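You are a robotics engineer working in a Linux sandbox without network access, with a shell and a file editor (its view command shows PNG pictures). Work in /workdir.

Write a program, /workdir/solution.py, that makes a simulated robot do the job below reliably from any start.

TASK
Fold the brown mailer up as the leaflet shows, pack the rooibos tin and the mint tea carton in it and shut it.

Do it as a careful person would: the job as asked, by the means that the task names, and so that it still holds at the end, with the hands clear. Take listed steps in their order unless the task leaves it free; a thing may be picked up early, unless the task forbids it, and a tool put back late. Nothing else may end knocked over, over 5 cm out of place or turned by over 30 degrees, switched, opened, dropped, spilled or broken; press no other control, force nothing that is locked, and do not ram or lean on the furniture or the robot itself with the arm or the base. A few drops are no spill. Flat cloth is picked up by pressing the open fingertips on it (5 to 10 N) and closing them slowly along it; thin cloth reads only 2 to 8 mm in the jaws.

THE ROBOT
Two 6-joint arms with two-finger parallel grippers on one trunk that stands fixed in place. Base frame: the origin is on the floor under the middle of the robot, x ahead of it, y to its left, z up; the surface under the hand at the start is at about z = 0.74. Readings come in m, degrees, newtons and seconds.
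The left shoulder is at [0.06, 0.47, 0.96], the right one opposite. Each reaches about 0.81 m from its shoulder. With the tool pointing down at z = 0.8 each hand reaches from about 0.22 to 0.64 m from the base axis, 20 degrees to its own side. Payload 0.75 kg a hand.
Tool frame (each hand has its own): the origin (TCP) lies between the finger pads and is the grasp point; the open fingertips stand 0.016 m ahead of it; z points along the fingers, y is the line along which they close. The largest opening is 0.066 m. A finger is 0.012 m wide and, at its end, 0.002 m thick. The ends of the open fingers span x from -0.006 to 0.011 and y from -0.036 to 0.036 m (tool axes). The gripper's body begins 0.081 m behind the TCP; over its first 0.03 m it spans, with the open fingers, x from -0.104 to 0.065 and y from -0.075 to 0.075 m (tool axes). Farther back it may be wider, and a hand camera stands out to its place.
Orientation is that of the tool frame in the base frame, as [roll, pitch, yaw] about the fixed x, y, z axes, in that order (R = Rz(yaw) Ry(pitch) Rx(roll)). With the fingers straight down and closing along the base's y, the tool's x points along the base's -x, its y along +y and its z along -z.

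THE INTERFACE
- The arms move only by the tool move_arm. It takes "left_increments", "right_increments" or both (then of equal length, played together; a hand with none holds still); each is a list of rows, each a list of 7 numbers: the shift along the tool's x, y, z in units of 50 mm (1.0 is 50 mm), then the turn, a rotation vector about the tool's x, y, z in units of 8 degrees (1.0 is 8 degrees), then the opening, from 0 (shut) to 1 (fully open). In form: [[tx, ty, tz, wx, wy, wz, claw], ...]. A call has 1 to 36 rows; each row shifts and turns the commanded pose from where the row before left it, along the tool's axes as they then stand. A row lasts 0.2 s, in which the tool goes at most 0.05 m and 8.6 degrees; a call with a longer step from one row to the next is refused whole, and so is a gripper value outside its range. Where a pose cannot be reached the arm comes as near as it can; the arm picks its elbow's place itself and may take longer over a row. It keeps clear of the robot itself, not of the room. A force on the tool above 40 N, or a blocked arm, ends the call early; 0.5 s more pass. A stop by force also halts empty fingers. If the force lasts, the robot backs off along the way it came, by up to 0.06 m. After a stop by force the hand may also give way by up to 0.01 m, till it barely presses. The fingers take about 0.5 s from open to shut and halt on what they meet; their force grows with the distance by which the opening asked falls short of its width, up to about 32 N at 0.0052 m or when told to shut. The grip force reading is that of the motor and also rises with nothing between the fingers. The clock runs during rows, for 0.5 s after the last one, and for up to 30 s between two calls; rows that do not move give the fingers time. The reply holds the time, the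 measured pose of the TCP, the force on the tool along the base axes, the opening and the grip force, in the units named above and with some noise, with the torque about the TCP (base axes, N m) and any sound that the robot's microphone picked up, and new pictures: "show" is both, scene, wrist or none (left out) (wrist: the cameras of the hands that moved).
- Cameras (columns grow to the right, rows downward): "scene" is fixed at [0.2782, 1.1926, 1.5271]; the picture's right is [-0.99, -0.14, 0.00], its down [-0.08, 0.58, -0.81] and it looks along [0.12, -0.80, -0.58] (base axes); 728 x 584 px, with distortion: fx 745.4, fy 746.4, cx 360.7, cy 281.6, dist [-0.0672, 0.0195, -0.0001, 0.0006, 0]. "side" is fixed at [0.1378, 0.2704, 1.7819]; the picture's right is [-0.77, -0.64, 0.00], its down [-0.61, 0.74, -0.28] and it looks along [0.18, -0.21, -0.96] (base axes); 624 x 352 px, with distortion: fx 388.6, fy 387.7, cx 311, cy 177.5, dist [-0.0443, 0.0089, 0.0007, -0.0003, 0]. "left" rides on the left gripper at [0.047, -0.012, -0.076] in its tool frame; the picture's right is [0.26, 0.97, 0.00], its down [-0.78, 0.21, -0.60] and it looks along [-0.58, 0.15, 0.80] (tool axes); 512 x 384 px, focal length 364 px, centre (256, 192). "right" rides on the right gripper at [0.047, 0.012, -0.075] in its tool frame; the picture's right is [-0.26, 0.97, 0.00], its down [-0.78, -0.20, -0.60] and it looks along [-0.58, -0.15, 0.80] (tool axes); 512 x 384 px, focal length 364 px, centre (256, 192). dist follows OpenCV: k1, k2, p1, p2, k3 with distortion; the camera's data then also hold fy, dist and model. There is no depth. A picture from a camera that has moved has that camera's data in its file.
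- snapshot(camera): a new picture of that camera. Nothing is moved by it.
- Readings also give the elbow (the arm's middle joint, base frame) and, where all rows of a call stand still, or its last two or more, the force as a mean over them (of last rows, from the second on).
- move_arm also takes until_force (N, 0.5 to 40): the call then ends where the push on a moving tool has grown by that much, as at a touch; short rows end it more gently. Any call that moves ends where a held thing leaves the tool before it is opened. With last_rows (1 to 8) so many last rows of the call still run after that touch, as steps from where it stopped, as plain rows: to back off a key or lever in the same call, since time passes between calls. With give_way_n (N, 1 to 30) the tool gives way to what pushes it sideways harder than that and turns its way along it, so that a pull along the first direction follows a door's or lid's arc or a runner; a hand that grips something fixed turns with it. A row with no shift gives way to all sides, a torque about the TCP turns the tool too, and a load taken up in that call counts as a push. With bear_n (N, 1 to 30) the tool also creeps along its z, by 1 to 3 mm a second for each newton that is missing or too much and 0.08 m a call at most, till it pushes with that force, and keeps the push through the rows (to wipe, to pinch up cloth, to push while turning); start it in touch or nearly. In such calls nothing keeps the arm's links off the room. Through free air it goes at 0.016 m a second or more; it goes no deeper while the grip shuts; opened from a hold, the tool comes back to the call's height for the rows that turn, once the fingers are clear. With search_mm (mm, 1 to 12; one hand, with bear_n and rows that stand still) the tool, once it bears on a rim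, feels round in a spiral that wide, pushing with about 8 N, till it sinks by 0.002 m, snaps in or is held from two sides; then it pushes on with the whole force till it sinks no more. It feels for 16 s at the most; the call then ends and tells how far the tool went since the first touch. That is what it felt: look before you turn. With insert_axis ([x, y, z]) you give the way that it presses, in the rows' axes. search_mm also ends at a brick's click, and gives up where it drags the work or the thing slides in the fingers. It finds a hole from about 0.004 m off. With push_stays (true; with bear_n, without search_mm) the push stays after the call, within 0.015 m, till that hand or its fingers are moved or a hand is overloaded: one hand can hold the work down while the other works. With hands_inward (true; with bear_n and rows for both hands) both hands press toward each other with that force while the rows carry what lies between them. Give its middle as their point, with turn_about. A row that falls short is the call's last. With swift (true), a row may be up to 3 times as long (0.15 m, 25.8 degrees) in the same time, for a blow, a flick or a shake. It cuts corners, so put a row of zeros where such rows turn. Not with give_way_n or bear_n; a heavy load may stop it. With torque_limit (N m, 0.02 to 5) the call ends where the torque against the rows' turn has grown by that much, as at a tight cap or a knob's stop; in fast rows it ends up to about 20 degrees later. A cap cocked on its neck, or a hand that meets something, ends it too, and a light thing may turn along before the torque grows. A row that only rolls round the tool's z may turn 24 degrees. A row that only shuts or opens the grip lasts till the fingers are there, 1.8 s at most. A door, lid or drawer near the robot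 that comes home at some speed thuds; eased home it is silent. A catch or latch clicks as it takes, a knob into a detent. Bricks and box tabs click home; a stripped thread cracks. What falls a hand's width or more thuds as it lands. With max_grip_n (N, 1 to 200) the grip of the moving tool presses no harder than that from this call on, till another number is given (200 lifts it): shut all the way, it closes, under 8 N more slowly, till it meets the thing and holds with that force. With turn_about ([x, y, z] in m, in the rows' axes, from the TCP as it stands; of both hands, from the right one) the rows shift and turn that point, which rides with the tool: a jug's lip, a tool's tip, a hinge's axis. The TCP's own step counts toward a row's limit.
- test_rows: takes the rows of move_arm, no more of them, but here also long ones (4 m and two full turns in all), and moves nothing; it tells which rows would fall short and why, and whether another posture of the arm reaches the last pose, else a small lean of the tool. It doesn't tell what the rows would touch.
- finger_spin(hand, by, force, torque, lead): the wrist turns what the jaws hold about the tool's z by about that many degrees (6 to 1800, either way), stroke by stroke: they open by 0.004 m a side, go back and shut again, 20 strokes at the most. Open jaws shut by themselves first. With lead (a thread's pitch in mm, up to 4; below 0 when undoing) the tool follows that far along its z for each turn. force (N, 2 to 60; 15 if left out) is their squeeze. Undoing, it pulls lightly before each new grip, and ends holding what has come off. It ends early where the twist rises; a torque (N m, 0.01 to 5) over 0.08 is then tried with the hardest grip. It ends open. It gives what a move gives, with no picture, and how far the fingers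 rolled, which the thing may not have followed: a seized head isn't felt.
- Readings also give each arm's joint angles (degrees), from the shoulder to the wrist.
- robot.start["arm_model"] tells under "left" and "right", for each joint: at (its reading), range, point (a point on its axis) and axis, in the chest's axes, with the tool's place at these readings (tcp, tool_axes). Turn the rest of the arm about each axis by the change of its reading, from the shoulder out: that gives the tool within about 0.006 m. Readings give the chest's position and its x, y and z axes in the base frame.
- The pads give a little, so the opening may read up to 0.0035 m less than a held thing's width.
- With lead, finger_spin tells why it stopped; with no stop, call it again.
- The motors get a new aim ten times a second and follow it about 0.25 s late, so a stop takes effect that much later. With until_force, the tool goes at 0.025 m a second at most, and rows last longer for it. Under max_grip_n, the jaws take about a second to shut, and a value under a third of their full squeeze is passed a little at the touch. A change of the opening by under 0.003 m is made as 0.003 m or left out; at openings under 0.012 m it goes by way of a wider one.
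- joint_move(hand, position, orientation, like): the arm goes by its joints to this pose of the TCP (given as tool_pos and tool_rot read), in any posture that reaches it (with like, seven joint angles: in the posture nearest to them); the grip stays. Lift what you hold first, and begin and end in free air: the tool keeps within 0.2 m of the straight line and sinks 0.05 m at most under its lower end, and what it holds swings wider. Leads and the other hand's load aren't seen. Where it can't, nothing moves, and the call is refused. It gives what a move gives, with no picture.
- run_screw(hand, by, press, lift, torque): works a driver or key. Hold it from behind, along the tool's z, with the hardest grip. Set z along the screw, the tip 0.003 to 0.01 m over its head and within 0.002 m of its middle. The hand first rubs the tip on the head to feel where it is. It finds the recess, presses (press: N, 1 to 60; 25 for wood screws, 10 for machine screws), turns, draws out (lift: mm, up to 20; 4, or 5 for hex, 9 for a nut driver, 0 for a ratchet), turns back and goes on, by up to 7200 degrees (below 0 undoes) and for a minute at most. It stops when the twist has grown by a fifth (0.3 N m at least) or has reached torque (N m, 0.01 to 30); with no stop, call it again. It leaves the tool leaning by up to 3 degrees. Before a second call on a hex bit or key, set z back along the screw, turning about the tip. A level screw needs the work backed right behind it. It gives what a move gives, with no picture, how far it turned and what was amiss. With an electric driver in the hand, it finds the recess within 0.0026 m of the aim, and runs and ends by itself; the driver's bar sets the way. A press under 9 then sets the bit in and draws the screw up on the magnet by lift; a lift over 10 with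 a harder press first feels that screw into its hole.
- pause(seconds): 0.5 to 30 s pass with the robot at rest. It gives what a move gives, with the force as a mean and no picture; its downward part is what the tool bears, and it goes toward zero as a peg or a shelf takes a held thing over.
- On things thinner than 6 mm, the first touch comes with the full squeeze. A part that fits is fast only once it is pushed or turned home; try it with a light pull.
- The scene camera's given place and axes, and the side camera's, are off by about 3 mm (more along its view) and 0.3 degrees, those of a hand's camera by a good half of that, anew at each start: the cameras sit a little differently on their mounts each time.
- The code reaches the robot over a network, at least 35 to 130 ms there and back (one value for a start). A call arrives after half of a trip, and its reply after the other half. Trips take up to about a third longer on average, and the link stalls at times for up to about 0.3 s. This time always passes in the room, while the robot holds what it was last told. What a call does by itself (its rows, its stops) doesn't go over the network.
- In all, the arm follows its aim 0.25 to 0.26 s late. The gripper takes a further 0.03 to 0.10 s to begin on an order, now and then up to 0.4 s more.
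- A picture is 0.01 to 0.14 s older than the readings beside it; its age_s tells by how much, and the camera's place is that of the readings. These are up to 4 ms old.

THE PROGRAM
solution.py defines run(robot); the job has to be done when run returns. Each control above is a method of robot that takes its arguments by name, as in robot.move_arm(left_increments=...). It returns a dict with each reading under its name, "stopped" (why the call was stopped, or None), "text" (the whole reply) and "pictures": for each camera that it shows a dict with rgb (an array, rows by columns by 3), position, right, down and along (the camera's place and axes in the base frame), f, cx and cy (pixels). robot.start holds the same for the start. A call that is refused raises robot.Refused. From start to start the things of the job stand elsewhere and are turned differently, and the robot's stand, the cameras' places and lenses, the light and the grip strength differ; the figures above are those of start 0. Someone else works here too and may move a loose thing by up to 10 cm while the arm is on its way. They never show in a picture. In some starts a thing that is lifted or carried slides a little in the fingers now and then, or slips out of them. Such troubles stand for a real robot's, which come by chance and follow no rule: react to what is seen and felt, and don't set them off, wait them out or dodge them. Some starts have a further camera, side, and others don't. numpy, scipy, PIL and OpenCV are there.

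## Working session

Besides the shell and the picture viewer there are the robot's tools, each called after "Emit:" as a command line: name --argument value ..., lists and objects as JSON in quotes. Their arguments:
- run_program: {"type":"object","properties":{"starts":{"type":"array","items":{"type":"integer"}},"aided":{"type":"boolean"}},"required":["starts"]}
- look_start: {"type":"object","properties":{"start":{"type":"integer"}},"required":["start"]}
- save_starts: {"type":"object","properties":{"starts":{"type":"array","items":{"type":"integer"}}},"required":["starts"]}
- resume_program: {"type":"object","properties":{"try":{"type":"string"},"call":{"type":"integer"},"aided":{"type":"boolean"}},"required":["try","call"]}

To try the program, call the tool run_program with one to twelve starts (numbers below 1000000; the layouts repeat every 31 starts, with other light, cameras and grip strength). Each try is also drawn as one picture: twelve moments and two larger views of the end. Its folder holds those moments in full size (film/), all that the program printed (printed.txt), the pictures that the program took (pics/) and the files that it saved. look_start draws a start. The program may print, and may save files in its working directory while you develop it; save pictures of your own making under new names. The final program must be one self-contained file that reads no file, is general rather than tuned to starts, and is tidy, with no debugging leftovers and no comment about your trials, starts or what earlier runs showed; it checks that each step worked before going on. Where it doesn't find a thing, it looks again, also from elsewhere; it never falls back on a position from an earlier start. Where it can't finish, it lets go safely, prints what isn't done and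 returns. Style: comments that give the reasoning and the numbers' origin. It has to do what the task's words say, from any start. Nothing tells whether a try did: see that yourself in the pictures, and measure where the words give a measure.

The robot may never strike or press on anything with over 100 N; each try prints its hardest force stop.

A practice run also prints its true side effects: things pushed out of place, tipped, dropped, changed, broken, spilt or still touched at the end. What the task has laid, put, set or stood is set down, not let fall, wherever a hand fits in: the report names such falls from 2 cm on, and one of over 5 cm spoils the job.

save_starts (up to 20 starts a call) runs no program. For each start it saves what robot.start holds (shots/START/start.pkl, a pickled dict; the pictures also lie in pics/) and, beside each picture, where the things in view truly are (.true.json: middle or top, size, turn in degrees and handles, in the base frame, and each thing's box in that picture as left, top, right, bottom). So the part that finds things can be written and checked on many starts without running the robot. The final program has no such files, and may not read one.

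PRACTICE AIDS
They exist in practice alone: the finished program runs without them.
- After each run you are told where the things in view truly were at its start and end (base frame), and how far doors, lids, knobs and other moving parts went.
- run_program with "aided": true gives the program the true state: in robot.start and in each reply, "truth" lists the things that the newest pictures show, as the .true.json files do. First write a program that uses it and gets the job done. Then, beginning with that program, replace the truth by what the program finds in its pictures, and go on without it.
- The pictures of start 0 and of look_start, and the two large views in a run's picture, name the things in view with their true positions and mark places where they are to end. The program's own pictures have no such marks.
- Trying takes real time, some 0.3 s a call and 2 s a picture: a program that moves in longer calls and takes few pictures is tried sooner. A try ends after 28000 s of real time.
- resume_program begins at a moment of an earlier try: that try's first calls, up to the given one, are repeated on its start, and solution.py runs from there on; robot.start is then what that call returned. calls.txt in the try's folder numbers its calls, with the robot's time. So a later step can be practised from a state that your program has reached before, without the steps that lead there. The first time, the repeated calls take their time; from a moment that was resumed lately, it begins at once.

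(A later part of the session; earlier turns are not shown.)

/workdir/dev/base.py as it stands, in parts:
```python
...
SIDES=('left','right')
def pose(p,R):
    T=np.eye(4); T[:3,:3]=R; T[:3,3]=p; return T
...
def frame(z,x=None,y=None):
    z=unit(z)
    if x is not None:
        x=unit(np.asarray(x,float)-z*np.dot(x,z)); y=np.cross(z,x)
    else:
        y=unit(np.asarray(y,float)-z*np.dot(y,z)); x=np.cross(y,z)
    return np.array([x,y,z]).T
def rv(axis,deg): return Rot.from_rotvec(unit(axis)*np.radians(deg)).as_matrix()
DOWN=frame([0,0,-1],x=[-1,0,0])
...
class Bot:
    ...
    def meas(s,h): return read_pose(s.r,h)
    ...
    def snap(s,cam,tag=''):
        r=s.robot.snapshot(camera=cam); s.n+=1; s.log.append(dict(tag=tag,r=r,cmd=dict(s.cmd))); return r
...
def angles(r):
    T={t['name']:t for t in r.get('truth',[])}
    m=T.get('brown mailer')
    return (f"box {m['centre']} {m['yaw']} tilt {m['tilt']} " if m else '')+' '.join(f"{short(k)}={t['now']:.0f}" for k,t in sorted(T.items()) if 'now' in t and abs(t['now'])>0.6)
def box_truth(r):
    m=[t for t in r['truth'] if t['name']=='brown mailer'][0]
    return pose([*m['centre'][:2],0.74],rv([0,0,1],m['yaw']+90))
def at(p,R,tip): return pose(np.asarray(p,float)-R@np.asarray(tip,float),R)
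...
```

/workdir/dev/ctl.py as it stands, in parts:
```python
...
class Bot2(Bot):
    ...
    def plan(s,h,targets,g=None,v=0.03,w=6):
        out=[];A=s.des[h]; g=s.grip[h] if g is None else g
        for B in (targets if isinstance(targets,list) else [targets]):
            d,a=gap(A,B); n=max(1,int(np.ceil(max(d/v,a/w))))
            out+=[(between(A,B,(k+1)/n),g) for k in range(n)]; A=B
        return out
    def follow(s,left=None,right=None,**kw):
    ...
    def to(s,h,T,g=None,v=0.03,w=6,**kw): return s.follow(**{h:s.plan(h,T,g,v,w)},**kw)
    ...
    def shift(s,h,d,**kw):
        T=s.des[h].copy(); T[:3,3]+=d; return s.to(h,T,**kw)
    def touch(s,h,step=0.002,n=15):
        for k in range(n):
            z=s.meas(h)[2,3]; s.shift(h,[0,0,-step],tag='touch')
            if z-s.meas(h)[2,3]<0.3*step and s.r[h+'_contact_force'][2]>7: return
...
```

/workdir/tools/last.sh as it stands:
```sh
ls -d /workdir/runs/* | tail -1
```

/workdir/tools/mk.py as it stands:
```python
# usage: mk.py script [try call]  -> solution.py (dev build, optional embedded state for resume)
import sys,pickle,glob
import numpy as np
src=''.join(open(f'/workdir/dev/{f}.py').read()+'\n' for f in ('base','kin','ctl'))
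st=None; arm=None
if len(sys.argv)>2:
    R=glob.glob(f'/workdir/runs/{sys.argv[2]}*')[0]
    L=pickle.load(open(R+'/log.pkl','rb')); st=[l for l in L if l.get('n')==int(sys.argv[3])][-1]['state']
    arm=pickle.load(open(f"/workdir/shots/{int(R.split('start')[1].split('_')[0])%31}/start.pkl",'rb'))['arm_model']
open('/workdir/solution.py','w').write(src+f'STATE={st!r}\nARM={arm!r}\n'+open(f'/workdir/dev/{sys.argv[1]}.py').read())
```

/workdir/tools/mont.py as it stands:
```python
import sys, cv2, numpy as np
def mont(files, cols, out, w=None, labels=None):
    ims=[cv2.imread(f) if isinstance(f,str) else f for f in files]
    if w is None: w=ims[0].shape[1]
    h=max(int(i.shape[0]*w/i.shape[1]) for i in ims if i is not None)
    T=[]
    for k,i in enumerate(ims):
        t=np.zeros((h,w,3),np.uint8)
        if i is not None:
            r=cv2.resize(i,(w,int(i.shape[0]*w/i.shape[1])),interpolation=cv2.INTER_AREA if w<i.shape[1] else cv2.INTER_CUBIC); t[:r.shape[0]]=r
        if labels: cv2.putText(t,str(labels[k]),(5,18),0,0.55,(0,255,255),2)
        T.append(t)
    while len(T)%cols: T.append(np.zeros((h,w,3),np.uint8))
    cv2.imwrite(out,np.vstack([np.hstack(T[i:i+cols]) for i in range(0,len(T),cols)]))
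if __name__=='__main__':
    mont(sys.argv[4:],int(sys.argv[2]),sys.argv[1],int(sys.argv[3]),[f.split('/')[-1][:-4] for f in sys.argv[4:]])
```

```bash
cd /workdir; R=$(sh tools/last.sh); cut -c1-150 $R/out.txt; python3 tools/mont.py tmp/m.png 4 400 $(ls $R/pics/*right.png | tail -8)
```

```text
#1  l t=4 [316.1 -11.5 768.6] err [0.4 0.1 0.6] [ 0.1 -0.2  0.2] F [-6.7, 13.0, 3.1] w 0.066 
#1  r t=4 [ 343.1 -287.4  793.9] err [5.5 2.5 2.9] [ 0.6 -0.5 -0.2] F [-3.8, 0.9, 4.7] w 0.066 
#2 touch l t=4 [315.6 -12.1 766.4] err [-0.1 -0.5  0.4] [ 0.1 -0.2 -0. ] F [-7.0, 13.8, 3.2] w 0.066 
#3 touch l t=5 [315.6 -12.4 765.1] err [-0.1 -0.8  1.1] [ 0.1 -0.2 -0.1] F [-6.4, 14.6, 4.2] w 0.066 
#4 touch l t=6 [316.2 -13.  763.2] err [ 0.5 -1.4  1.2] [ 0.  -0.2 -0.1] F [-6.4, 13.1, 3.0] w 0.066 
#5 touch l t=7 [316.3 -13.3 760.9] err [ 0.6 -1.7  0.9] [ 0.  -0.2 -0.1] F [-6.0, 12.3, 3.4] w 0.066 
#6 touch l t=8 [316.3 -13.4 758.9] err [ 0.6 -1.8  0.9] [ 0.  -0.2 -0.1] F [-6.8, 13.1, 3.6] w 0.066 
#7 touch l t=9 [316.5 -13.9 758.8] err [ 0.8 -2.3  2.8] [-0.1 -0.2 -0.1] F [-7.4, 15.2, 5.7] w 0.0658 
#8 touch l t=10 [316.9 -14.8 758.9] err [ 1.2 -3.2  4.9] [-0.3 -0.4 -0.1] F [-4.8, 9.4, 7.0] w 0.0658 
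#9 touch l t=10 [317.2 -15.1 758.8] err [ 1.5 -3.5  6.8] [-0.4 -0.4 -0.1] F [-6.2, 13.1, 9.3] w 0.0658 
#10  l t=11 [317.8 -16.1 758.5] err [ 2.1 -4.5 12.5] [-0.7 -0.6  0. ] F [-4.9, 10.9, 15.0] w 0.0658 
#11  r t=12 [ 343.3 -287.8  791.7] err [5.7 2.1 2.7] [ 0.6 -0.7 -0.1] F [-1.0, 0.2, 3.3] w 0.066 
#12  r t=13 [ 343.7 -288.4  789.6] err [6.1 1.5 2.6] [ 0.4 -0.6 -0.4] F [-1.6, -0.4, 4.8] w 0.066 
#13  r t=14 [ 343.1 -288.3  786.9] err [5.5 1.6 1.9] [ 0.4 -0.6 -0.4] F [-1.4, 0.2, 3.4] w 0.066 
#14  r t=15 [ 342.3 -288.2  784.9] err [4.7 1.7 1.9] [ 0.4 -0.4 -0.4] F [-3.5, -0.5, 4.6] w 0.066 
#15  r t=16 [ 342.5 -288.6  784.2] err [4.9 1.3 3.2] [ 0.4 -0.4 -0.6] F [-5.6, -4.1, 13.4] w 0.065 
#16  r t=16 [ 342.6 -288.7  784.1] err [ 5.  -0.8  3.1] [ 0.4 -0.4 -0.6] F [-6.7, -12.5, 17.8] w 0.065 
box [0.32, -0.063, 0.741] -86.0 tilt 0 
#17  r t=17 [ 342.7 -288.7  784. ] err [ 5.1 -2.8  3. ] [ 0.4 -0.4 -0.6] F [-7.4, -18.2, 21.3] w 0.065 
box [0.32, -0.063, 0.741] -86.0 tilt 0 
#18  r t=18 [ 338.8 -284.3  784.8] err [1.2 1.1 0.8] [ 0.5  0.  -0.3] F [7.5, -5.1, -8.7] w 0.066 
box [0.32, -0.063, 0.741] -86.0 tilt 0 
#19  r t=19 [ 338.9 -284.3  788. ] err [1.3 0.6 1. ] [ 0.5 -0.2 -0.3] F [6.1, -4.4, -8.8] w 0.066 
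box [0.32, -0.063, 0.741] -86.0 tilt 0 
#20  r t=20 [ 338.8 -283.9  791.2] err [1.2 0.5 1.2] [ 0.4 -0.1 -0.3] F [6.2, -4.3, -9.0] w 0.066 
box [0.32, -0.063, 0.741] -86.0 tilt 0 riw=2 row=1 rwt=2
#21  r t=22 [ 338.7 -283.6  795.2] err [1.1 0.3 2.2] [ 0.5 -0.3 -0.3] F [6.8, -4.1, -7.8] w 0.066 
box [0.32, -0.063, 0.741] -86.0 tilt 0 riw=2 row=2 rwt=2
#22  r t=23 [ 338.4 -283.3  797.5] err [0.8 0.1 1.5] [ 0.5 -0.3 -0.4] F [5.8, -6.8, -7.5] w 0.066 
box [0.32, -0.063, 0.741] -86.0 tilt 0 riw=4 row=2 rwt=4
```

View /workdir/tmp/m.png

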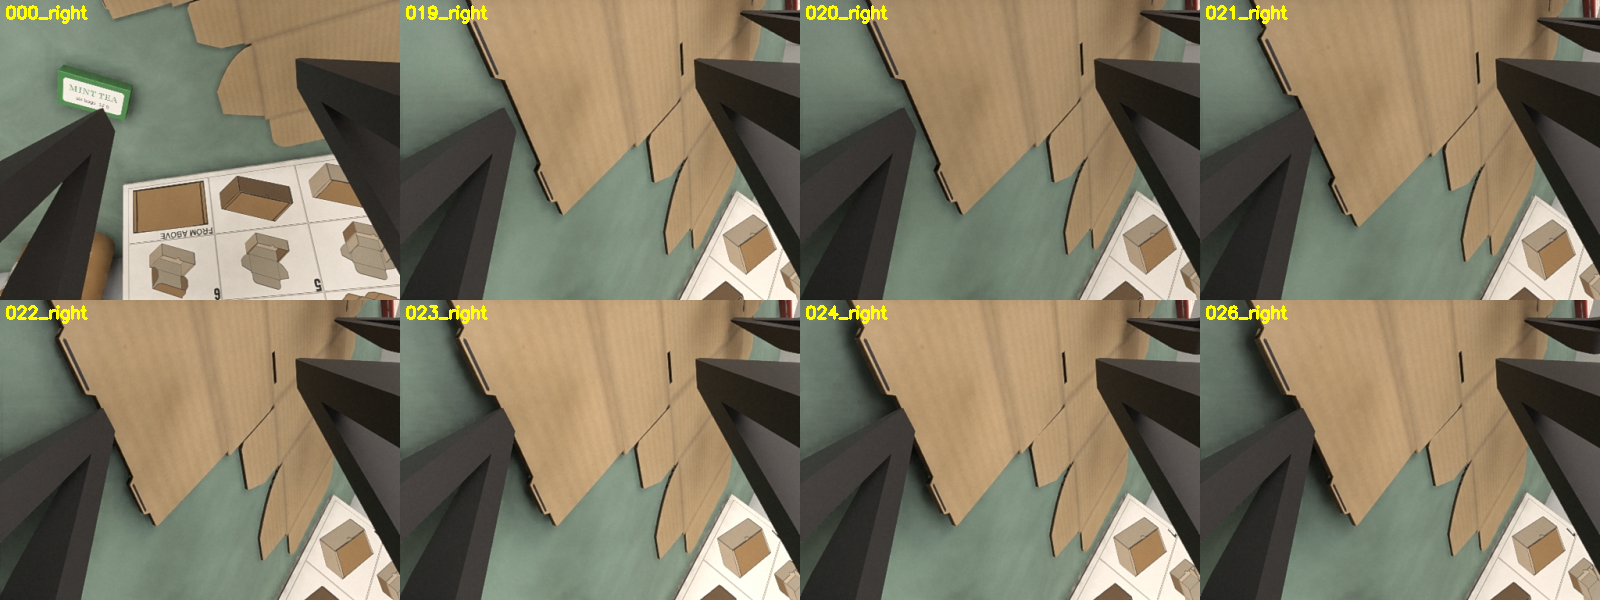

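```bash
cd /workdir; cat > dev/e4.py <<'E'
def job(b):
    B=pose([0.32,-0.063,0.74],rv([0,0,1],4))
    TIP=[0.0025,0,0.016]; LOW=[0.0025,-0.034,0.016]
    R=frame([0,np.cos(np.radians(35)),-np.sin(np.radians(35))],x=[-1,0,0])
    b.shift('right',[0,0.015,0],v=0.004,show='wrist'); print(angles(b.r))
    b.to('right',B@at([0,-0.19,0.012],R,LOW),v=0.008,show='wrist'); print(angles(b.r))
    b.to('right',B@at([0,-0.215,0.008],R,LOW),v=0.008,show='wrist'); print(angles(b.r))
    b.shift('left',[0,0,0.03]); b.to('left',B@at([0,0.09,0.012],rv([0,0,1],0)@DOWN,TIP),g=0); b.shift('left',[0,0,-0.024],v=0.005)
    R=frame([0,np.cos(np.radians(30)),-np.sin(np.radians(30))],x=[-1,0,0])
    b.to('right',B@at([0,-0.16,0.012],R,LOW),v=0.008,show='both'); print(angles(b.r))
    b.to('right',B@at([0,-0.215,0.010],R,LOW),v=0.008,show='both'); print(angles(b.r))
    b.to('right',B@at([0,-0.14,0.025],R,LOW),v=0.008,show='both'); print(angles(b.r))
    b.to('right',B@at([0,-0.2,0.02],R,LOW),v=0.008,show='both'); print(angles(b.r))
    for y in (-0.115,-0.1,-0.085,-0.07):
        b.to('right',B@at([0,y,0.03],R,LOW),v=0.008,show='scene'); print('pushed',angles(b.r))
        b.to('right',B@at([0,-0.2,0.02],R,LOW),v=0.012,show='both'); print('free',angles(b.r))
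    b.robot.pause(seconds=20); print(angles(b.snap('scene')))
E
python3 tools/mk.py e4 007 22
```

```text
(no output)
```

Emit:
resume_program --try "007_start5" --call 22 --aided true

```text
start 5: the program ran to its end; ended at 88 s after 20 calls; force stops 1, the hardest at 40 N; side effects: none; picture: runs/008_start5/film.png
truly, at the start (base frame, m): brown mailer middle [0.319, -0.059, 0.741], turned -86.0 degrees; rooibos tin middle [0.387, 0.291, 0.749], turned 49.0 degrees; brown mailer inside top [0.323, -0.059, 0.743], turned -86.0 degrees; mint tea carton middle [0.462, -0.34, 0.749], turned 59.0 degrees; brown mailer right back ear middle [0.413, -0.173, 0.741], turned to 0.0 degrees (shut 90.0, open 0.0); brown mailer right outer wall middle [0.327, -0.189, 0.741], turned to -0.0 degrees (shut 90.0, open 0.0); brown mailer right wall top middle [0.33, -0.224, 0.741], turned to 0.0 degrees (shut 90.0, open 0.0); brown mailer left wall top middle [0.307, 0.105, 0.741], turned to 0.0 degrees (shut 90.0, open 0.0); brown mailer left outer wall middle [0.31, 0.07, 0.741], turned to -0.0 degrees (shut 90.0, open 0.0); brown mailer left back ear middle [0.397, 0.066, 0.741], turned to 0.0 degrees (shut 90.0, open 0.0); brown mailer left inner wall middle [0.305, 0.139, 0.741], turned to 0.0 degrees (shut 90.0, open 0.0); brown mailer right inner wall middle [0.332, -0.258, 0.741], turned to 0.0 degrees (shut 90.0, open 0.0); brown mailer right lid wing middle [0.501, -0.157, 0.741], turned to 0.0 degrees (shut 90.0, open 0.0); brown mailer right front ear middle [0.24, -0.185, 0.741], turned to -0.0 degrees (shut 90.0, open 0.0); brown mailer back wall middle [0.407, -0.053, 0.741], turned to -0.0 degrees (shut 90.0, open 0.0); brown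 mailer left front ear middle [0.224, 0.054, 0.741], turned to -0.0 degrees (shut 90.0, open 0.0)
truly, at the end (base frame, m): brown mailer middle [0.323, -0.032, 0.742], turned -86.0 degrees; rooibos tin middle [0.387, 0.291, 0.749], turned 49.0 degrees; brown mailer inside top [0.327, -0.031, 0.743], turned -86.0 degrees; mint tea carton middle [0.462, -0.34, 0.749], turned 59.0 degrees; brown mailer right inner wall middle [0.337, -0.23, 0.742], turned to 0.5 degrees (shut 90.0, open 0.0); brown mailer left outer wall middle [0.314, 0.098, 0.742], turned to 0.0 degrees (shut 90.0, open 0.0); brown mailer right wall top middle [0.335, -0.196, 0.742], turned to 0.2 degrees (shut 90.0, open 0.0); brown mailer left back ear middle [0.401, 0.094, 0.742], turned to 0.3 degrees (shut 90.0, open 0.0); brown mailer back wall middle [0.411, -0.025, 0.742], turned to 0.1 degrees (shut 90.0, open 0.0); brown mailer left wall top middle [0.312, 0.133, 0.742], turned to -0.0 degrees (shut 90.0, open 0.0); brown mailer right outer wall middle [0.333, -0.161, 0.742], turned to -0.0 degrees (shut 90.0, open 0.0); brown mailer left front ear middle [0.229, 0.082, 0.742], turned to 0.3 degrees (shut 90.0, open 0.0); brown mailer front wall middle [0.236, -0.038, 0.742], turned to 0.3 degrees (shut 90.0, open 0.0); brown mailer right front ear middle [0.245, -0.157, 0.742], turned to 0.4 degrees (shut 90.0, open 0.0); brown mailer left inner wall middle [0.309, 0.167, 0.742], turned to -0.0 degrees (shut 90.0, open 0.0); brown mailer right back ear middle [0.418, -0.145, 0.742], turned to 0.4 degrees (shut 90.0, open 0.0)
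truly, parts that move: brown mailer right back ear turns from 90 (shut) to 0 (open) degrees: 0 at the start, 0 to 0.4 on the way, 0.4 at the end; brown mailer right outer wall turns from 90 (shut) to 0 (open) degrees: -0 at the start, -0 to 1.8 on the way, -0 at the end; brown mailer right wall top turns from 90 (shut) to 0 (open) degrees: 0 at the start, 0 to 3.5 on the way, 0.2 at the end; brown mailer left wall top turns from 90 (shut) to 0 (open) degrees: 0 at the start, 0 to 0 on the way, -0 at the end; brown mailer left outer wall turns from 90 (shut) to 0 (open) degrees: -0 at the start, -0 to 0.2 on the way, 0 at the end; brown mailer left back ear turns from 90 (shut) to 0 (open) degrees: 0 at the start, 0 to 0.3 on the way, 0.3 at the end; brown mailer left inner wall turns from 90 (shut) to 0 (open) degrees: 0 at the start, 0 to 0 on the way, -0 at the end; brown mailer right inner wall turns from 90 (shut) to 0 (open) degrees: 0 at the start, 0 to 4.1 on the way, 0.5 at the end
```

```bash
cd /workdir; R=$(sh tools/last.sh); cut -c1-150 $R/out.txt; python3 tools/mont.py tmp/m.png 4 400 $(ls $R/pics/*right.png | tail -11)  $(ls $R/pics/*scene.png | tail -1)
```

```text
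#23  r t=24 [ 345.8 -278.8  792.9] err [  8.2 -10.4  -3.1] [-0.8 -0.5 -1.6] F [-3.7, -23.0, 5.4] w 0.066 
box [0.323, -0.059, 0.741] -85.0 tilt 0 riw=4 rwt=3
#24  r t=26 [ 346.1 -261.2  786.3] err [ 10.8 -15.2  -2.7] [-1.4 -0.9 -1.5] F [0.8, 0.1, -2.1] w 0.066 stopped in row 3 (left hand): the force on the 
box [0.324, -0.038, 0.741] -85.0 tilt 0 riw=1
#25  r t=27 [ 336.8 -272.   785.6] err [-0.2 -1.1  0.6] [ 0.1 -0.3  0. ] F [4.0, 1.1, 3.1] w 0.066 
box [0.324, -0.038, 0.741] -85.0 tilt 0 riw=1
#26  l t=28 [320.2 -11.5 790.4] err [ 4.5  0.1 14.4] [ 0.1 -0.4 -1.2] F [0.0, 2.1, -7.2] w 0.066 
#27  l t=32 [322.8  28.  783.5] err [ 6.6  1.  15.5] [-0.3 -0.4 -1.2] F [7.5, -14.5, -5.2] w 0.0 
#28  l t=33 [325.2  26.2 763.2] err [ 9.  -0.8 19.2] [-0.6 -0.6 -0.4] F [-6.3, 9.2, 3.5] w 0.0 
#29  r t=35 [ 336.  -221.4  789.3] err [ 2.6 -2.1 -0.1] [-0.1 -0.2 -0.4] F [-6.3, -2.4, 5.3] w 0.066 
box [0.323, -0.032, 0.742] -86.0 tilt 0 
#30  r t=37 [ 336.3 -274.5  787.8] err [-1.  -0.3  0.4] [-0.   0.1 -0.2] F [2.3, 2.5, 3.1] w 0.066 
box [0.323, -0.032, 0.742] -86.0 tilt 0 
#31  r t=40 [ 335.7 -200.9  804.5] err [ 3.7 -1.6  2.1] [-0.2 -0.4 -0.2] F [-1.5, -1.7, -6.9] w 0.066 
box [0.323, -0.032, 0.742] -86.0 tilt 0 
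#32  r t=42 [ 333.7 -259.7  798.3] err [-2.5 -0.5  0.9] [ 0.1  0.  -0.4] F [3.1, 1.2, 3.3] w 0.066 
box [0.323, -0.032, 0.742] -86.0 tilt 0 
#33  r t=45 [ 333.  -175.3  810.8] err [ 2.7 -0.9  3.4] [ 0.1 -1.  -0.2] F [-2.4, -2.1, -3.1] w 0.066 
pushed box [0.323, -0.032, 0.742] -86.0 tilt 0 
#34  r t=48 [ 336.1 -261.   797.9] err [-0.1 -1.8  0.5] [-0.1 -0.  -0.3] F [2.8, 0.6, 2.2] w 0.066 
free box [0.323, -0.032, 0.742] -86.0 tilt 0 
#35  r t=51 [ 329.8 -161.8  807.7] err [ 0.5 -2.4  0.3] [-0.1 -0.5 -0.2] F [-5.8, -4.1, 5.1] w 0.066 
pushed box [0.323, -0.032, 0.742] -86.0 tilt 0 
#36  r t=53 [ 334.7 -261.1  796.6] err [-1.5 -1.9 -0.8] [ 0.  -0.1 -0.2] F [1.2, 1.6, 3.9] w 0.066 
free box [0.323, -0.032, 0.742] -86.0 tilt 0 
#37  r t=57 [ 330.2 -147.1  806.5] err [ 2.  -2.6 -0.9] [-0.3 -0.4 -0.6] F [-5.4, -5.1, 4.0] w 0.066 
pushed box [0.323, -0.032, 0.742] -86.0 tilt 0 
#38  r t=60 [ 335.4 -260.3  797.8] err [-0.8 -1.1  0.4] [-0.1 -0.  -0.3] F [3.3, 1.2, 1.8] w 0.066 
free box [0.323, -0.032, 0.742] -86.0 tilt 0 
#39  r t=64 [ 326.5 -133.5  807.2] err [-0.7 -4.  -0.2] [-0.3 -0.4 -0.4] F [-5.3, -3.4, 4.7] w 0.066 
pushed box [0.323, -0.032, 0.742] -86.0 tilt 0 
#40  r t=67 [ 333.4 -261.9  799. ] err [-2.8 -2.7  1.6] [-0.1  0.2 -0.2] F [2.8, 0.8, 3.3] w 0.066 
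free box [0.323, -0.032, 0.742] -86.0 tilt 0 
box [0.323, -0.032, 0.742] -86.0 tilt 0 
```

View /workdir/tmp/m.png

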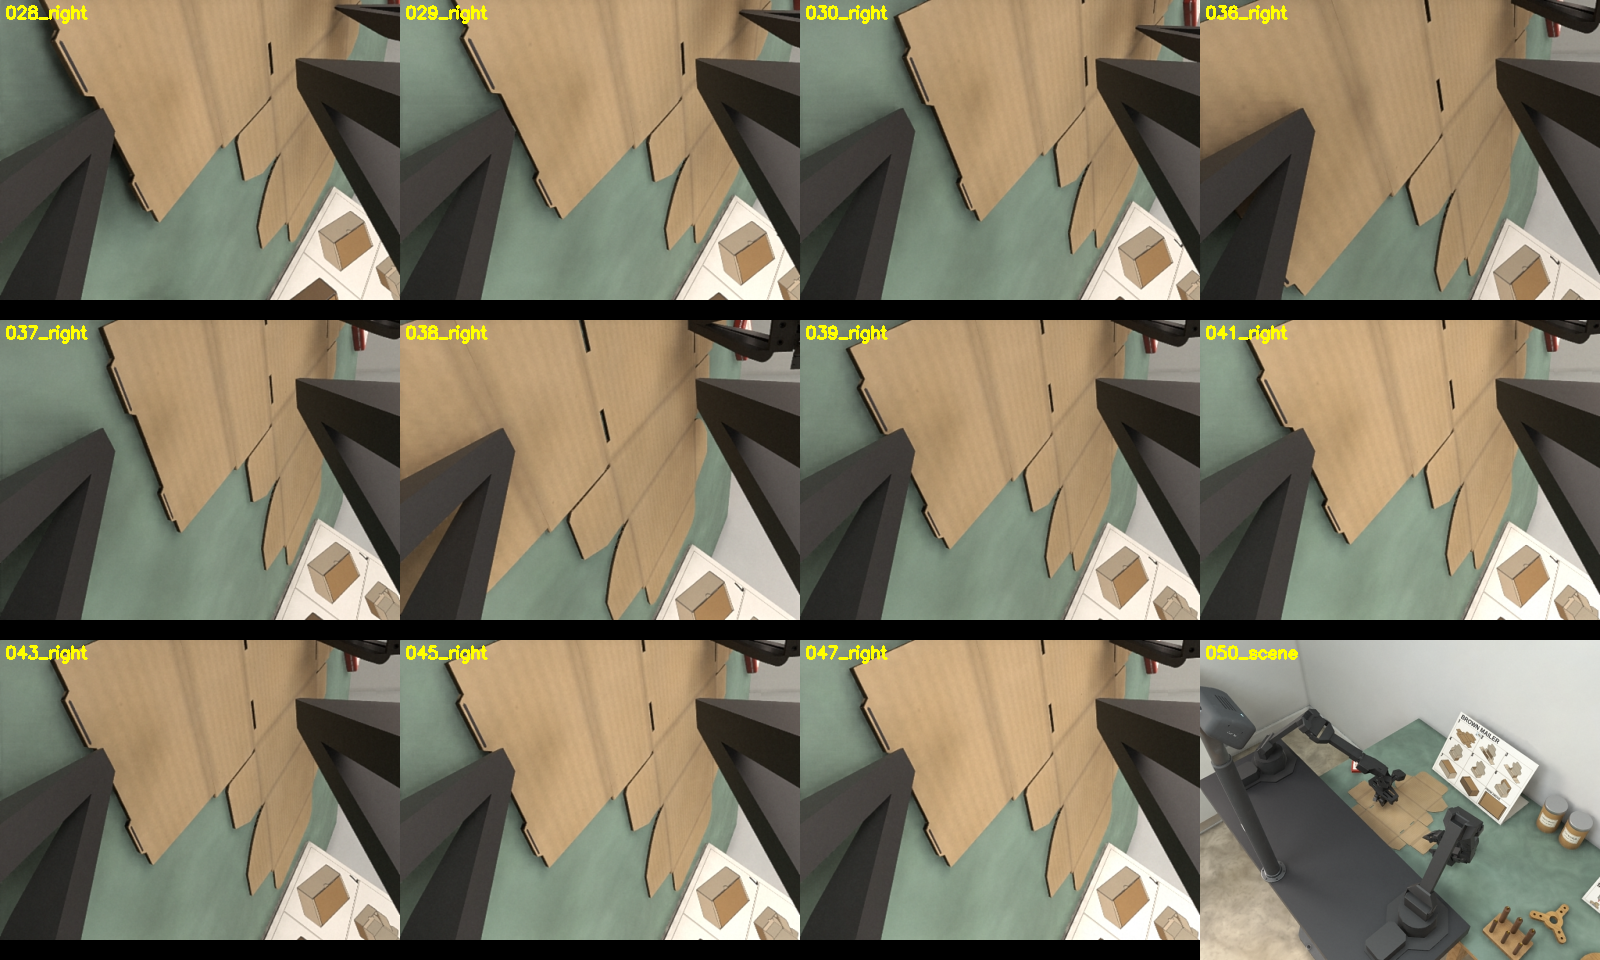

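```bash
cd /workdir; cat > dev/e4.py <<'E'
def job(b):
    B=box_truth(b.r)
    TIP=[0.0025,0,0.016]; LOW=np.array([0.0025,-0.034,0.016])
    R=B[:3,:3]@frame([0,np.cos(np.radians(45)),-np.sin(np.radians(45))],x=[-1,0,0])
    b.follow(left=b.plan('left',[B@at([0.04,0.05,0.012],rv([0,0,1],0)@DOWN,TIP)]),right=b.plan('right',[B@at([0.075,-0.156,0.014],B[:3,:3].T@R,LOW)]))
    b.touch('left'); b.shift('left',[0,0,-0.004])
    for k in range(12):
        b.shift('right',[0,0,-0.0015])
        if b.r['right_gripper_width']<0.0657: break
    b.shift('right',[0,0,0.001],show='wrist')
    B=box_truth(b.r)
    for k in range(12):
        y=b.meas('right')[1,3]
        b.shift('right',[0,0.002,0],v=0.005)
        if b.r['right_contact_force'][1]<-7 and b.meas('right')[1,3]-y<0.001: break
    b.snap('right')
    M=b.meas('right'); p=M[:3,3]+M[:3,:3]@LOW; Y=B[:3,1]; Z=B[:3,2]; L=0.05; H=p+L*Y; L-=0.003
    def arc(a,L=L): return at(H-Y*L*np.cos(np.radians(a))+Z*L*np.sin(np.radians(a)),R,LOW)
    for a in (15,30,45,60):
        b.to('right',[arc(a-10),arc(a-5),arc(a)],v=0.005,show='wrist'); print(a,angles(b.r))
    b.to('right',[arc(60,0.06),arc(30,0.065)],v=0.005,show='wrist'); print('free',angles(b.r))
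    b.to('right',[arc(8,0.06),arc(10,0.03)],v=0.008,show='wrist'); print('under',angles(b.r))
    for a in (60,90,110,130):
        b.to('right',[arc(k,0.04) for k in range(20,a+1,10)],v=0.008,show='both'); print(a,angles(b.r))
        b.to('right',[arc(k,0.04) for k in range(a,10,-10)],v=0.012,show='wrist'); print('free',angles(b.r))
    b.robot.pause(seconds=25); b.n+=1; print(angles(b.snap('right')))
E
python3 tools/mk.py e4
```

```text
(no output)
```

Emit:
run_program --starts '[18]' --aided true

```text
start 18: the program ran to its end; ended at 75 s after 38 calls; force stops 0; side effects: mailer is still touched; picture: runs/009_start18/film.png
truly, at the start (base frame, m): brown mailer middle [0.304, -0.007, 0.741], turned -88.0 degrees; rooibos tin middle [0.378, 0.31, 0.749], turned -57.0 degrees; brown mailer inside top [0.308, -0.006, 0.743], turned -88.0 degrees; mint tea carton middle [0.396, -0.294, 0.749], turned 32.0 degrees; brown mailer right back ear middle [0.396, -0.123, 0.741], turned to 0.0 degrees (shut 90.0, open 0.0); brown mailer right wall top middle [0.311, -0.171, 0.741], turned to 0.0 degrees (shut 90.0, open 0.0); brown mailer right inner wall middle [0.312, -0.206, 0.741], turned to 0.0 degrees (shut 90.0, open 0.0); brown mailer right outer wall middle [0.31, -0.137, 0.741], turned to -0.0 degrees (shut 90.0, open 0.0); brown mailer right lid wing middle [0.483, -0.11, 0.741], turned to 0.0 degrees (shut 90.0, open 0.0); brown mailer right front ear middle [0.223, -0.13, 0.741], turned to -0.0 degrees (shut 90.0, open 0.0); brown mailer left inner wall middle [0.296, 0.192, 0.741], turned to 0.0 degrees (shut 90.0, open 0.0); brown mailer back wall middle [0.392, -0.003, 0.741], turned to -0.0 degrees (shut 90.0, open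 0.0); brown mailer left wall top middle [0.298, 0.158, 0.741], turned to 0.0 degrees (shut 90.0, open 0.0); brown mailer left back ear middle [0.386, 0.117, 0.741], turned to 0.0 degrees (shut 90.0, open 0.0); brown mailer left outer wall middle [0.299, 0.123, 0.741], turned to -0.0 degrees (shut 90.0, open 0.0); brown mailer lid middle [0.479, 0.0, 0.741], turned to -0.0 degrees (shut 90.0, open 0.0)
truly, at the end (base frame, m): brown mailer middle [0.307, -0.01, 0.741], turned -88.0 degrees; rooibos tin middle [0.378, 0.31, 0.749], turned -57.0 degrees; brown mailer inside top [0.311, -0.01, 0.743], turned -88.0 degrees; mint tea carton middle [0.396, -0.294, 0.749], turned 32.0 degrees; brown mailer right back ear middle [0.398, -0.127, 0.742], turned to -0.0 degrees (shut 90.0, open 0.0); brown mailer back wall middle [0.395, -0.007, 0.741], turned to 0.0 degrees (shut 90.0, open 0.0); brown mailer right outer wall middle [0.312, -0.14, 0.742], turned to 0.0 degrees (shut 90.0, open 0.0); brown mailer left back ear middle [0.389, 0.113, 0.742], turned to 0.0 degrees (shut 90.0, open 0.0); brown mailer right wall top middle [0.313, -0.175, 0.742], turned to -0.0 degrees (shut 90.0, open 0.0); brown mailer left outer wall middle [0.302, 0.119, 0.742], turned to 0.0 degrees (shut 90.0, open 0.0); brown mailer right inner wall middle [0.314, -0.209, 0.742], turned to -0.0 degrees (shut 90.0, open 0.0); brown mailer right lid wing middle [0.486, -0.114, 0.742], turned to -0.0 degrees (shut 90.0, open 0.0); brown mailer lid middle [0.481, -0.004, 0.742], turned to -0.0 degrees (shut 90.0, open 0.0); brown mailer front wall middle [0.219, -0.014, 0.742], turned to -0.0 degrees (shut 90.0, open 0.0); brown mailer left lid wing middle [0.477, 0.106, 0.741], turned to 0.0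 degrees (shut 90.0, open 0.0); brown mailer left front ear middle [0.216, 0.106, 0.742], turned to 0.0 degrees (shut 90.0, open 0.0)
truly, parts that move: brown mailer right back ear turns from 90 (shut) to 0 (open) degrees: 0 at the start, 0 to 0 on the way, -0 at the end; brown mailer right wall top turns from 90 (shut) to 0 (open) degrees: 0 at the start, 0 to 0 on the way, -0 at the end; brown mailer right inner wall turns from 90 (shut) to 0 (open) degrees: 0 at the start, 0 to 0 on the way, -0 at the end; brown mailer right outer wall turns from 90 (shut) to 0 (open) degrees: -0 at the start, -0 to -0 on the way, 0 at the end; brown mailer right lid wing turns from 90 (shut) to 0 (open) degrees: 0 at the start, 0 to 0 on the way, -0 at the end; brown mailer right front ear turns from 90 (shut) to 0 (open) degrees: -0 at the start, -0 to -0 on the way, -0 at the end; brown mailer left inner wall turns from 90 (shut) to 0 (open) degrees: 0 at the start, 0 to 0 on the way, 0 at the end; brown mailer back wall turns from 90 (shut) to 0 (open) degrees: -0 at the start, -0 to -0 on the way, 0 at the end
```

```bash
cd /workdir; R=$(sh tools/last.sh); cut -c1-130 $R/out.txt | tail -42; python3 tools/mont.py tmp/m.png 4 400 $(ls $R/pics/*right.png | tail -16)
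```

```text
#9  l t=10 [347.8  41.2 758.6] err [ 3.1 -3.3  8.6] [-0.2 -0.6 -0.2] F [-7.5, 12.7, 13.0] w 0.066 
#10  r t=10 [ 388.6 -147.2  789.9] err [2.1 0.3 2. ] [ 0.2 -0.3 -0.2] F [-6.2, -4.2, 4.5] w 0.066 
#11  r t=11 [ 388.8 -147.3  788.3] err [2.3 0.2 1.9] [ 0.1 -0.3 -0.3] F [-6.3, -3.6, 4.6] w 0.066 
#12  r t=12 [ 388.9 -147.3  786.9] err [2.4 0.2 2. ] [ 0.1 -0.3 -0.3] F [-6.2, -3.8, 4.9] w 0.066 
#13  r t=13 [ 389.2 -147.2  786. ] err [2.7 0.3 2.6] [ 0.1 -0.3 -0.2] F [-5.7, -4.0, 4.9] w 0.066 
#14  r t=14 [ 389.  -147.3  783.9] err [2.5 0.2 2. ] [ 0.1 -0.3 -0.2] F [-5.3, -3.9, 4.3] w 0.066 
#15  r t=14 [ 389.7 -146.9  782.2] err [3.2 0.6 1.8] [ 0.1 -0.3 -0.3] F [-6.2, -4.1, 4.5] w 0.066 
#16  r t=15 [ 389.4 -147.   780.4] err [2.9 0.5 1.5] [ 0.1 -0.3 -0.2] F [-5.7, -3.9, 5.2] w 0.066 
#17  r t=16 [ 389.7 -146.9  780.2] err [3.2 0.6 2.8] [ 0.1 -0.3 -0.3] F [-7.7, -4.5, 6.2] w 0.066 
#18  r t=17 [ 389.9 -146.9  780. ] err [3.4 0.6 4.1] [ 0.2 -0.3 -0.4] F [-9.7, -7.5, 12.4] w 0.0656 
#19  r t=18 [ 389.8 -147.   780.1] err [3.3 0.5 3.2] [ 0.2 -0.3 -0.3] F [8.4, 4.6, -5.2] w 0.0656 
#20  r t=18 [ 389.9 -145.   780. ] err [3.4 0.5 3.1] [ 0.3 -0.3 -0.4] F [-8.5, -9.2, 9.6] w 0.066 
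#21  r t=19 [ 390.1 -144.7  780. ] err [ 3.6 -1.2  3.1] [ 0.3 -0.2 -0.4] F [-7.8, -10.9, 11.0] w 0.066 
#23  r t=21 [ 390.8 -138.   793.8] err [0.8 1.9 1.7] [ 0.2 -0.2  0.3] F [1.9, 1.3, -5.3] w 0.066 
15 box [0.306, -0.009, 0.741] -88.0 tilt 0 
#24  r t=22 [ 390.1 -133.8  804.4] err [0.3 1.4 1. ] [ 0.3 -0.3  0.3] F [-0.3, 0.3, -7.5] w 0.066 
30 box [0.306, -0.009, 0.741] -88.0 tilt 0 
#25  r t=23 [ 391.1 -127.7  812.6] err [ 1.6  0.  -0.6] [ 0.1 -0.2  0.3] F [0.1, -0.1, -7.2] w 0.066 
45 box [0.306, -0.009, 0.741] -88.0 tilt 0 
#26  r t=24 [ 390.4 -117.4  819.9] err [ 1.2  0.6 -0.7] [ 0.  -0.3  0.4] F [0.3, -1.0, -6.4] w 0.066 
60 box [0.306, -0.009, 0.741] -88.0 tilt 0 
#27  r t=27 [ 389.7 -151.1  812.6] err [-0.6 -0.3  0.2] [-0.1  0.2  0. ] F [1.6, 0.6, 3.5] w 0.066 
free box [0.306, -0.009, 0.741] -88.0 tilt 0 
#28  r t=29 [ 391.  -122.8  786.8] err [1.6 1.3 1.7] [-0.2 -0.6  0.1] F [-6.1, -5.2, 4.6] w 0.066 
under box [0.306, -0.01, 0.741] -88.0 tilt 0 
#29  r t=31 [ 390.2 -114.5  814.4] err [ 1.1  0.  -0.2] [ 0.  -0.3  0.1] F [1.0, -1.0, -6.6] w 0.066 
60 box [0.306, -0.01, 0.741] -88.0 tilt 0 
#30  r t=33 [ 390.  -132.5  793.1] err [ 0.3 -0.4 -0.5] [-0.2  0.1 -0.1] F [1.5, 1.6, 3.0] w 0.066 
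free box [0.306, -0.01, 0.741] -88.0 tilt 0 
#31  r t=35 [389.2 -93.5 821. ] err [0.8 1.  1.1] [-0.1 -0.7  0.2] F [-7.1, -5.4, 3.0] w 0.066 
90 box [0.306, -0.01, 0.741] -88.0 tilt 0 
#32  r t=37 [ 389.7 -133.2  793.5] err [ 0.  -1.1 -0.1] [-0.2  0.2 -0.2] F [1.2, 0.8, 4.0] w 0.066 
free box [0.306, -0.01, 0.741] -88.0 tilt 0 
#33  r t=40 [389.6 -79.8 818.7] err [1.7 1.1 1.2] [-0.1 -0.4 -0. ] F [-6.7, -5.6, 3.9] w 0.066 
110 box [0.306, -0.01, 0.741] -88.0 tilt 0 
#34  r t=43 [ 389.6 -132.7  793.2] err [-0.1 -0.6 -0.4] [-0.2  0.1  0.1] F [2.0, 0.6, 3.8] w 0.066 
free box [0.306, -0.01, 0.741] -88.0 tilt 0 
#35  r t=46 [389.3 -67.9 811.4] err [1.8 0.9 0.8] [-0.4 -0.7  0.2] F [-6.2, -6.2, 3.8] w 0.066 
130 box [0.306, -0.01, 0.741] -88.0 tilt 0 
#36  r t=49 [ 389.3 -132.2  793.4] err [-0.4 -0.1 -0.2] [-0.2 -0.2 -0.2] F [2.1, 0.8, 4.6] w 0.066 
free box [0.307, -0.01, 0.741] -88.0 tilt 0 
box [0.307, -0.01, 0.741] -88.0 tilt 0 
```

View /workdir/tmp/m.png

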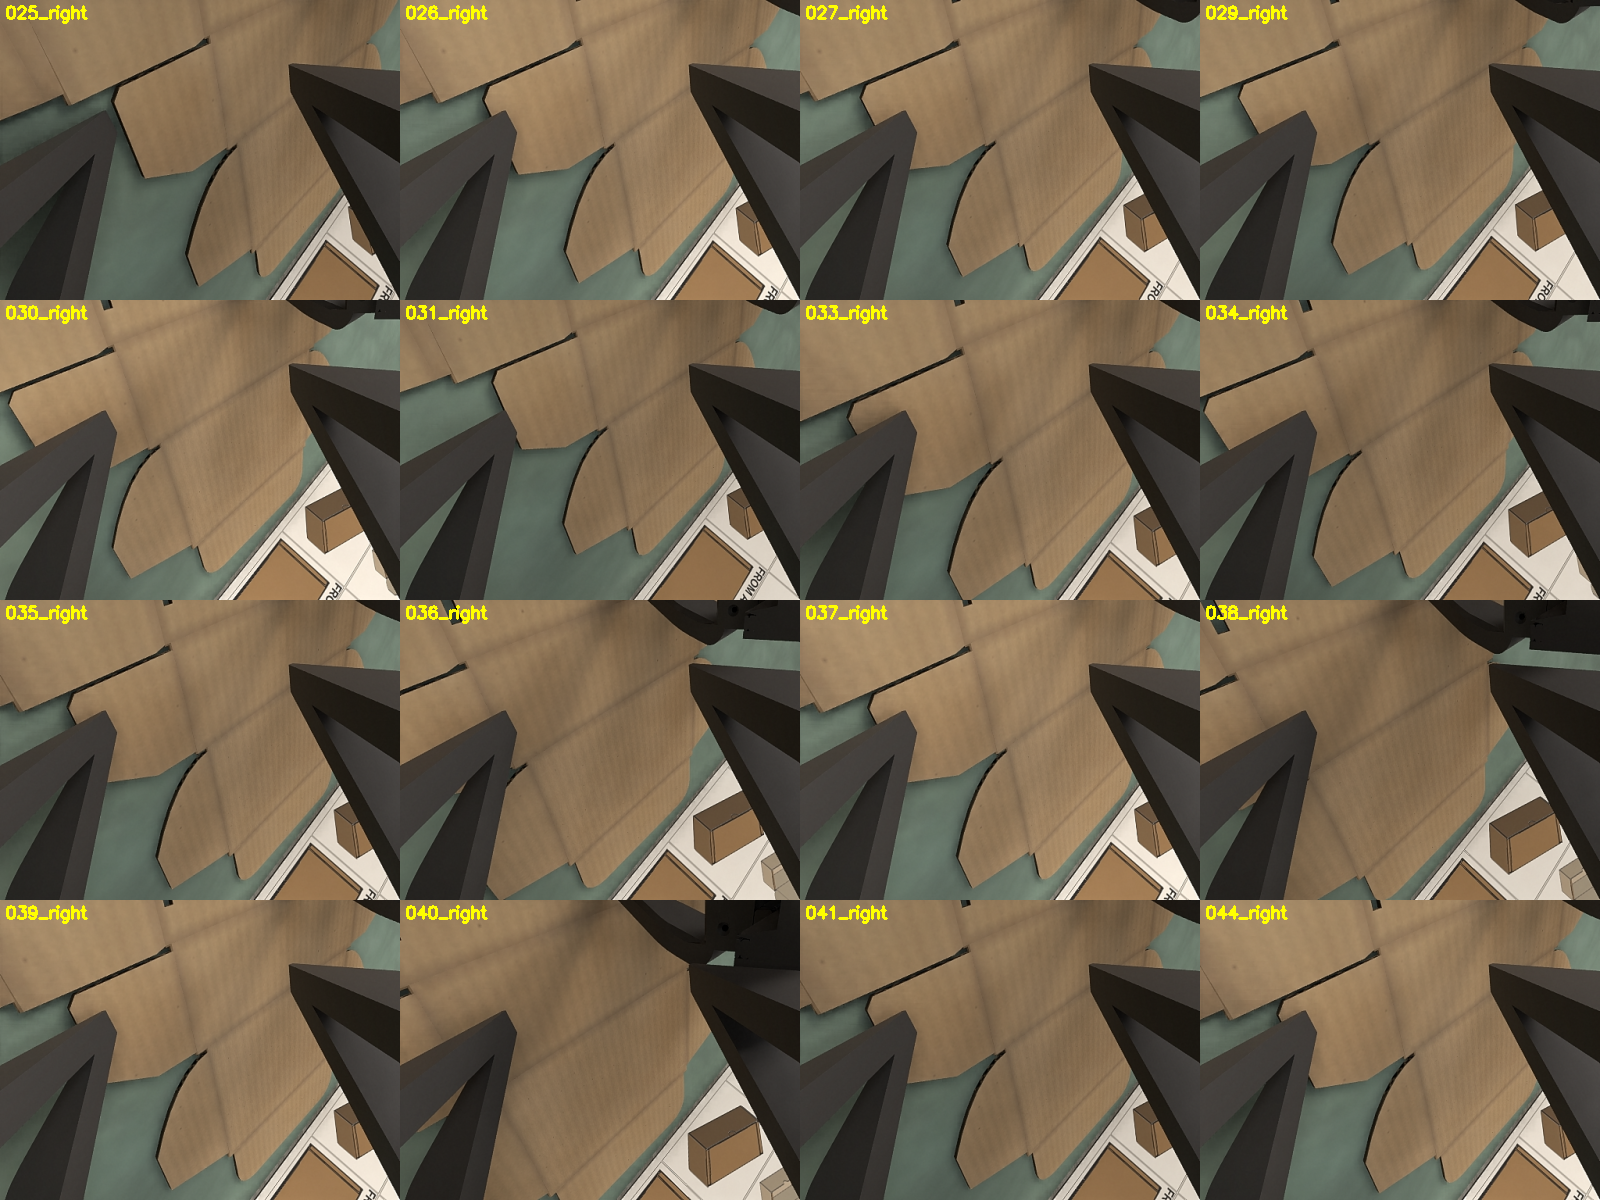

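```bash
cd /workdir; cat > dev/e5.py <<'E'
def mirror(T):
    M=np.diag([1,-1,1.]); return pose(M@T[:3,3],M@T[:3,:3]@M)
def tilt(az,deg,yaw):
    # fingers lean so that they point toward azimuth az
    return rv([np.sin(np.radians(az)),-np.cos(np.radians(az)),0],deg)@rv([0,0,1],yaw)@DOWN
def job(b):
    B=box_truth(b.r)
    park=pose([0.33,0.36,0.93],DOWN)
    b.follow(left=b.plan('left',park),right=b.plan('right',mirror(park)))
    V=[((-0.03,0.10,0.20),0,0,0),((0.0,0.08,0.26),180,20,0),((0.08,0.06,0.2),180,25,-30),((0.05,0.12,0.1),0,0,0),((-0.03,0.13,0.06),0,0,0),
       ((0.0,0.2,0.1),0,0,-90),((-0.06,0.16,0.08),0,0,-90),((0.05,0.18,0.06),-90,40,0),((0.0,0.22,0.06),-90,55,0),((0.13,0.17,0.06),-90,45,0),
       ((-0.07,0.15,0.06),-90,45,-20),((0.0,0.1,0.16),-90,30,-90),((0.0,0.02,0.16),90,25,-90),((0.02,0.0,0.14),90,20,0),((0.05,0.1,0.14),0,0,-135),
       ((0.1,0.1,0.15),180,25,-135),((-0.03,0.05,0.12),0,0,60),((0.0,0.07,0.1),0,0,90),((0.0,0.1,0.15),0,20,-45),((-0.03,0.10,0.20),0,0,0)]
    for h in SIDES:
        for k,(p,az,deg,yaw) in enumerate(V):
            T=pose(p,tilt(az,deg,yaw))
            if h=='right': T=mirror(T)
            b.to(h,B@T,show='wrist',tag='view')
        for g in (0.7,0.4,0.15,0): b.follow(**{h:[(b.des[h],g)]*4},show='wrist',tag='jaw')
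        b.to(h,park if h=='left' else mirror(park),g=1)
    b.snap('scene'); b.snap('side')
E
python3 tools/mk.py e5
```

```text
(no output)
```

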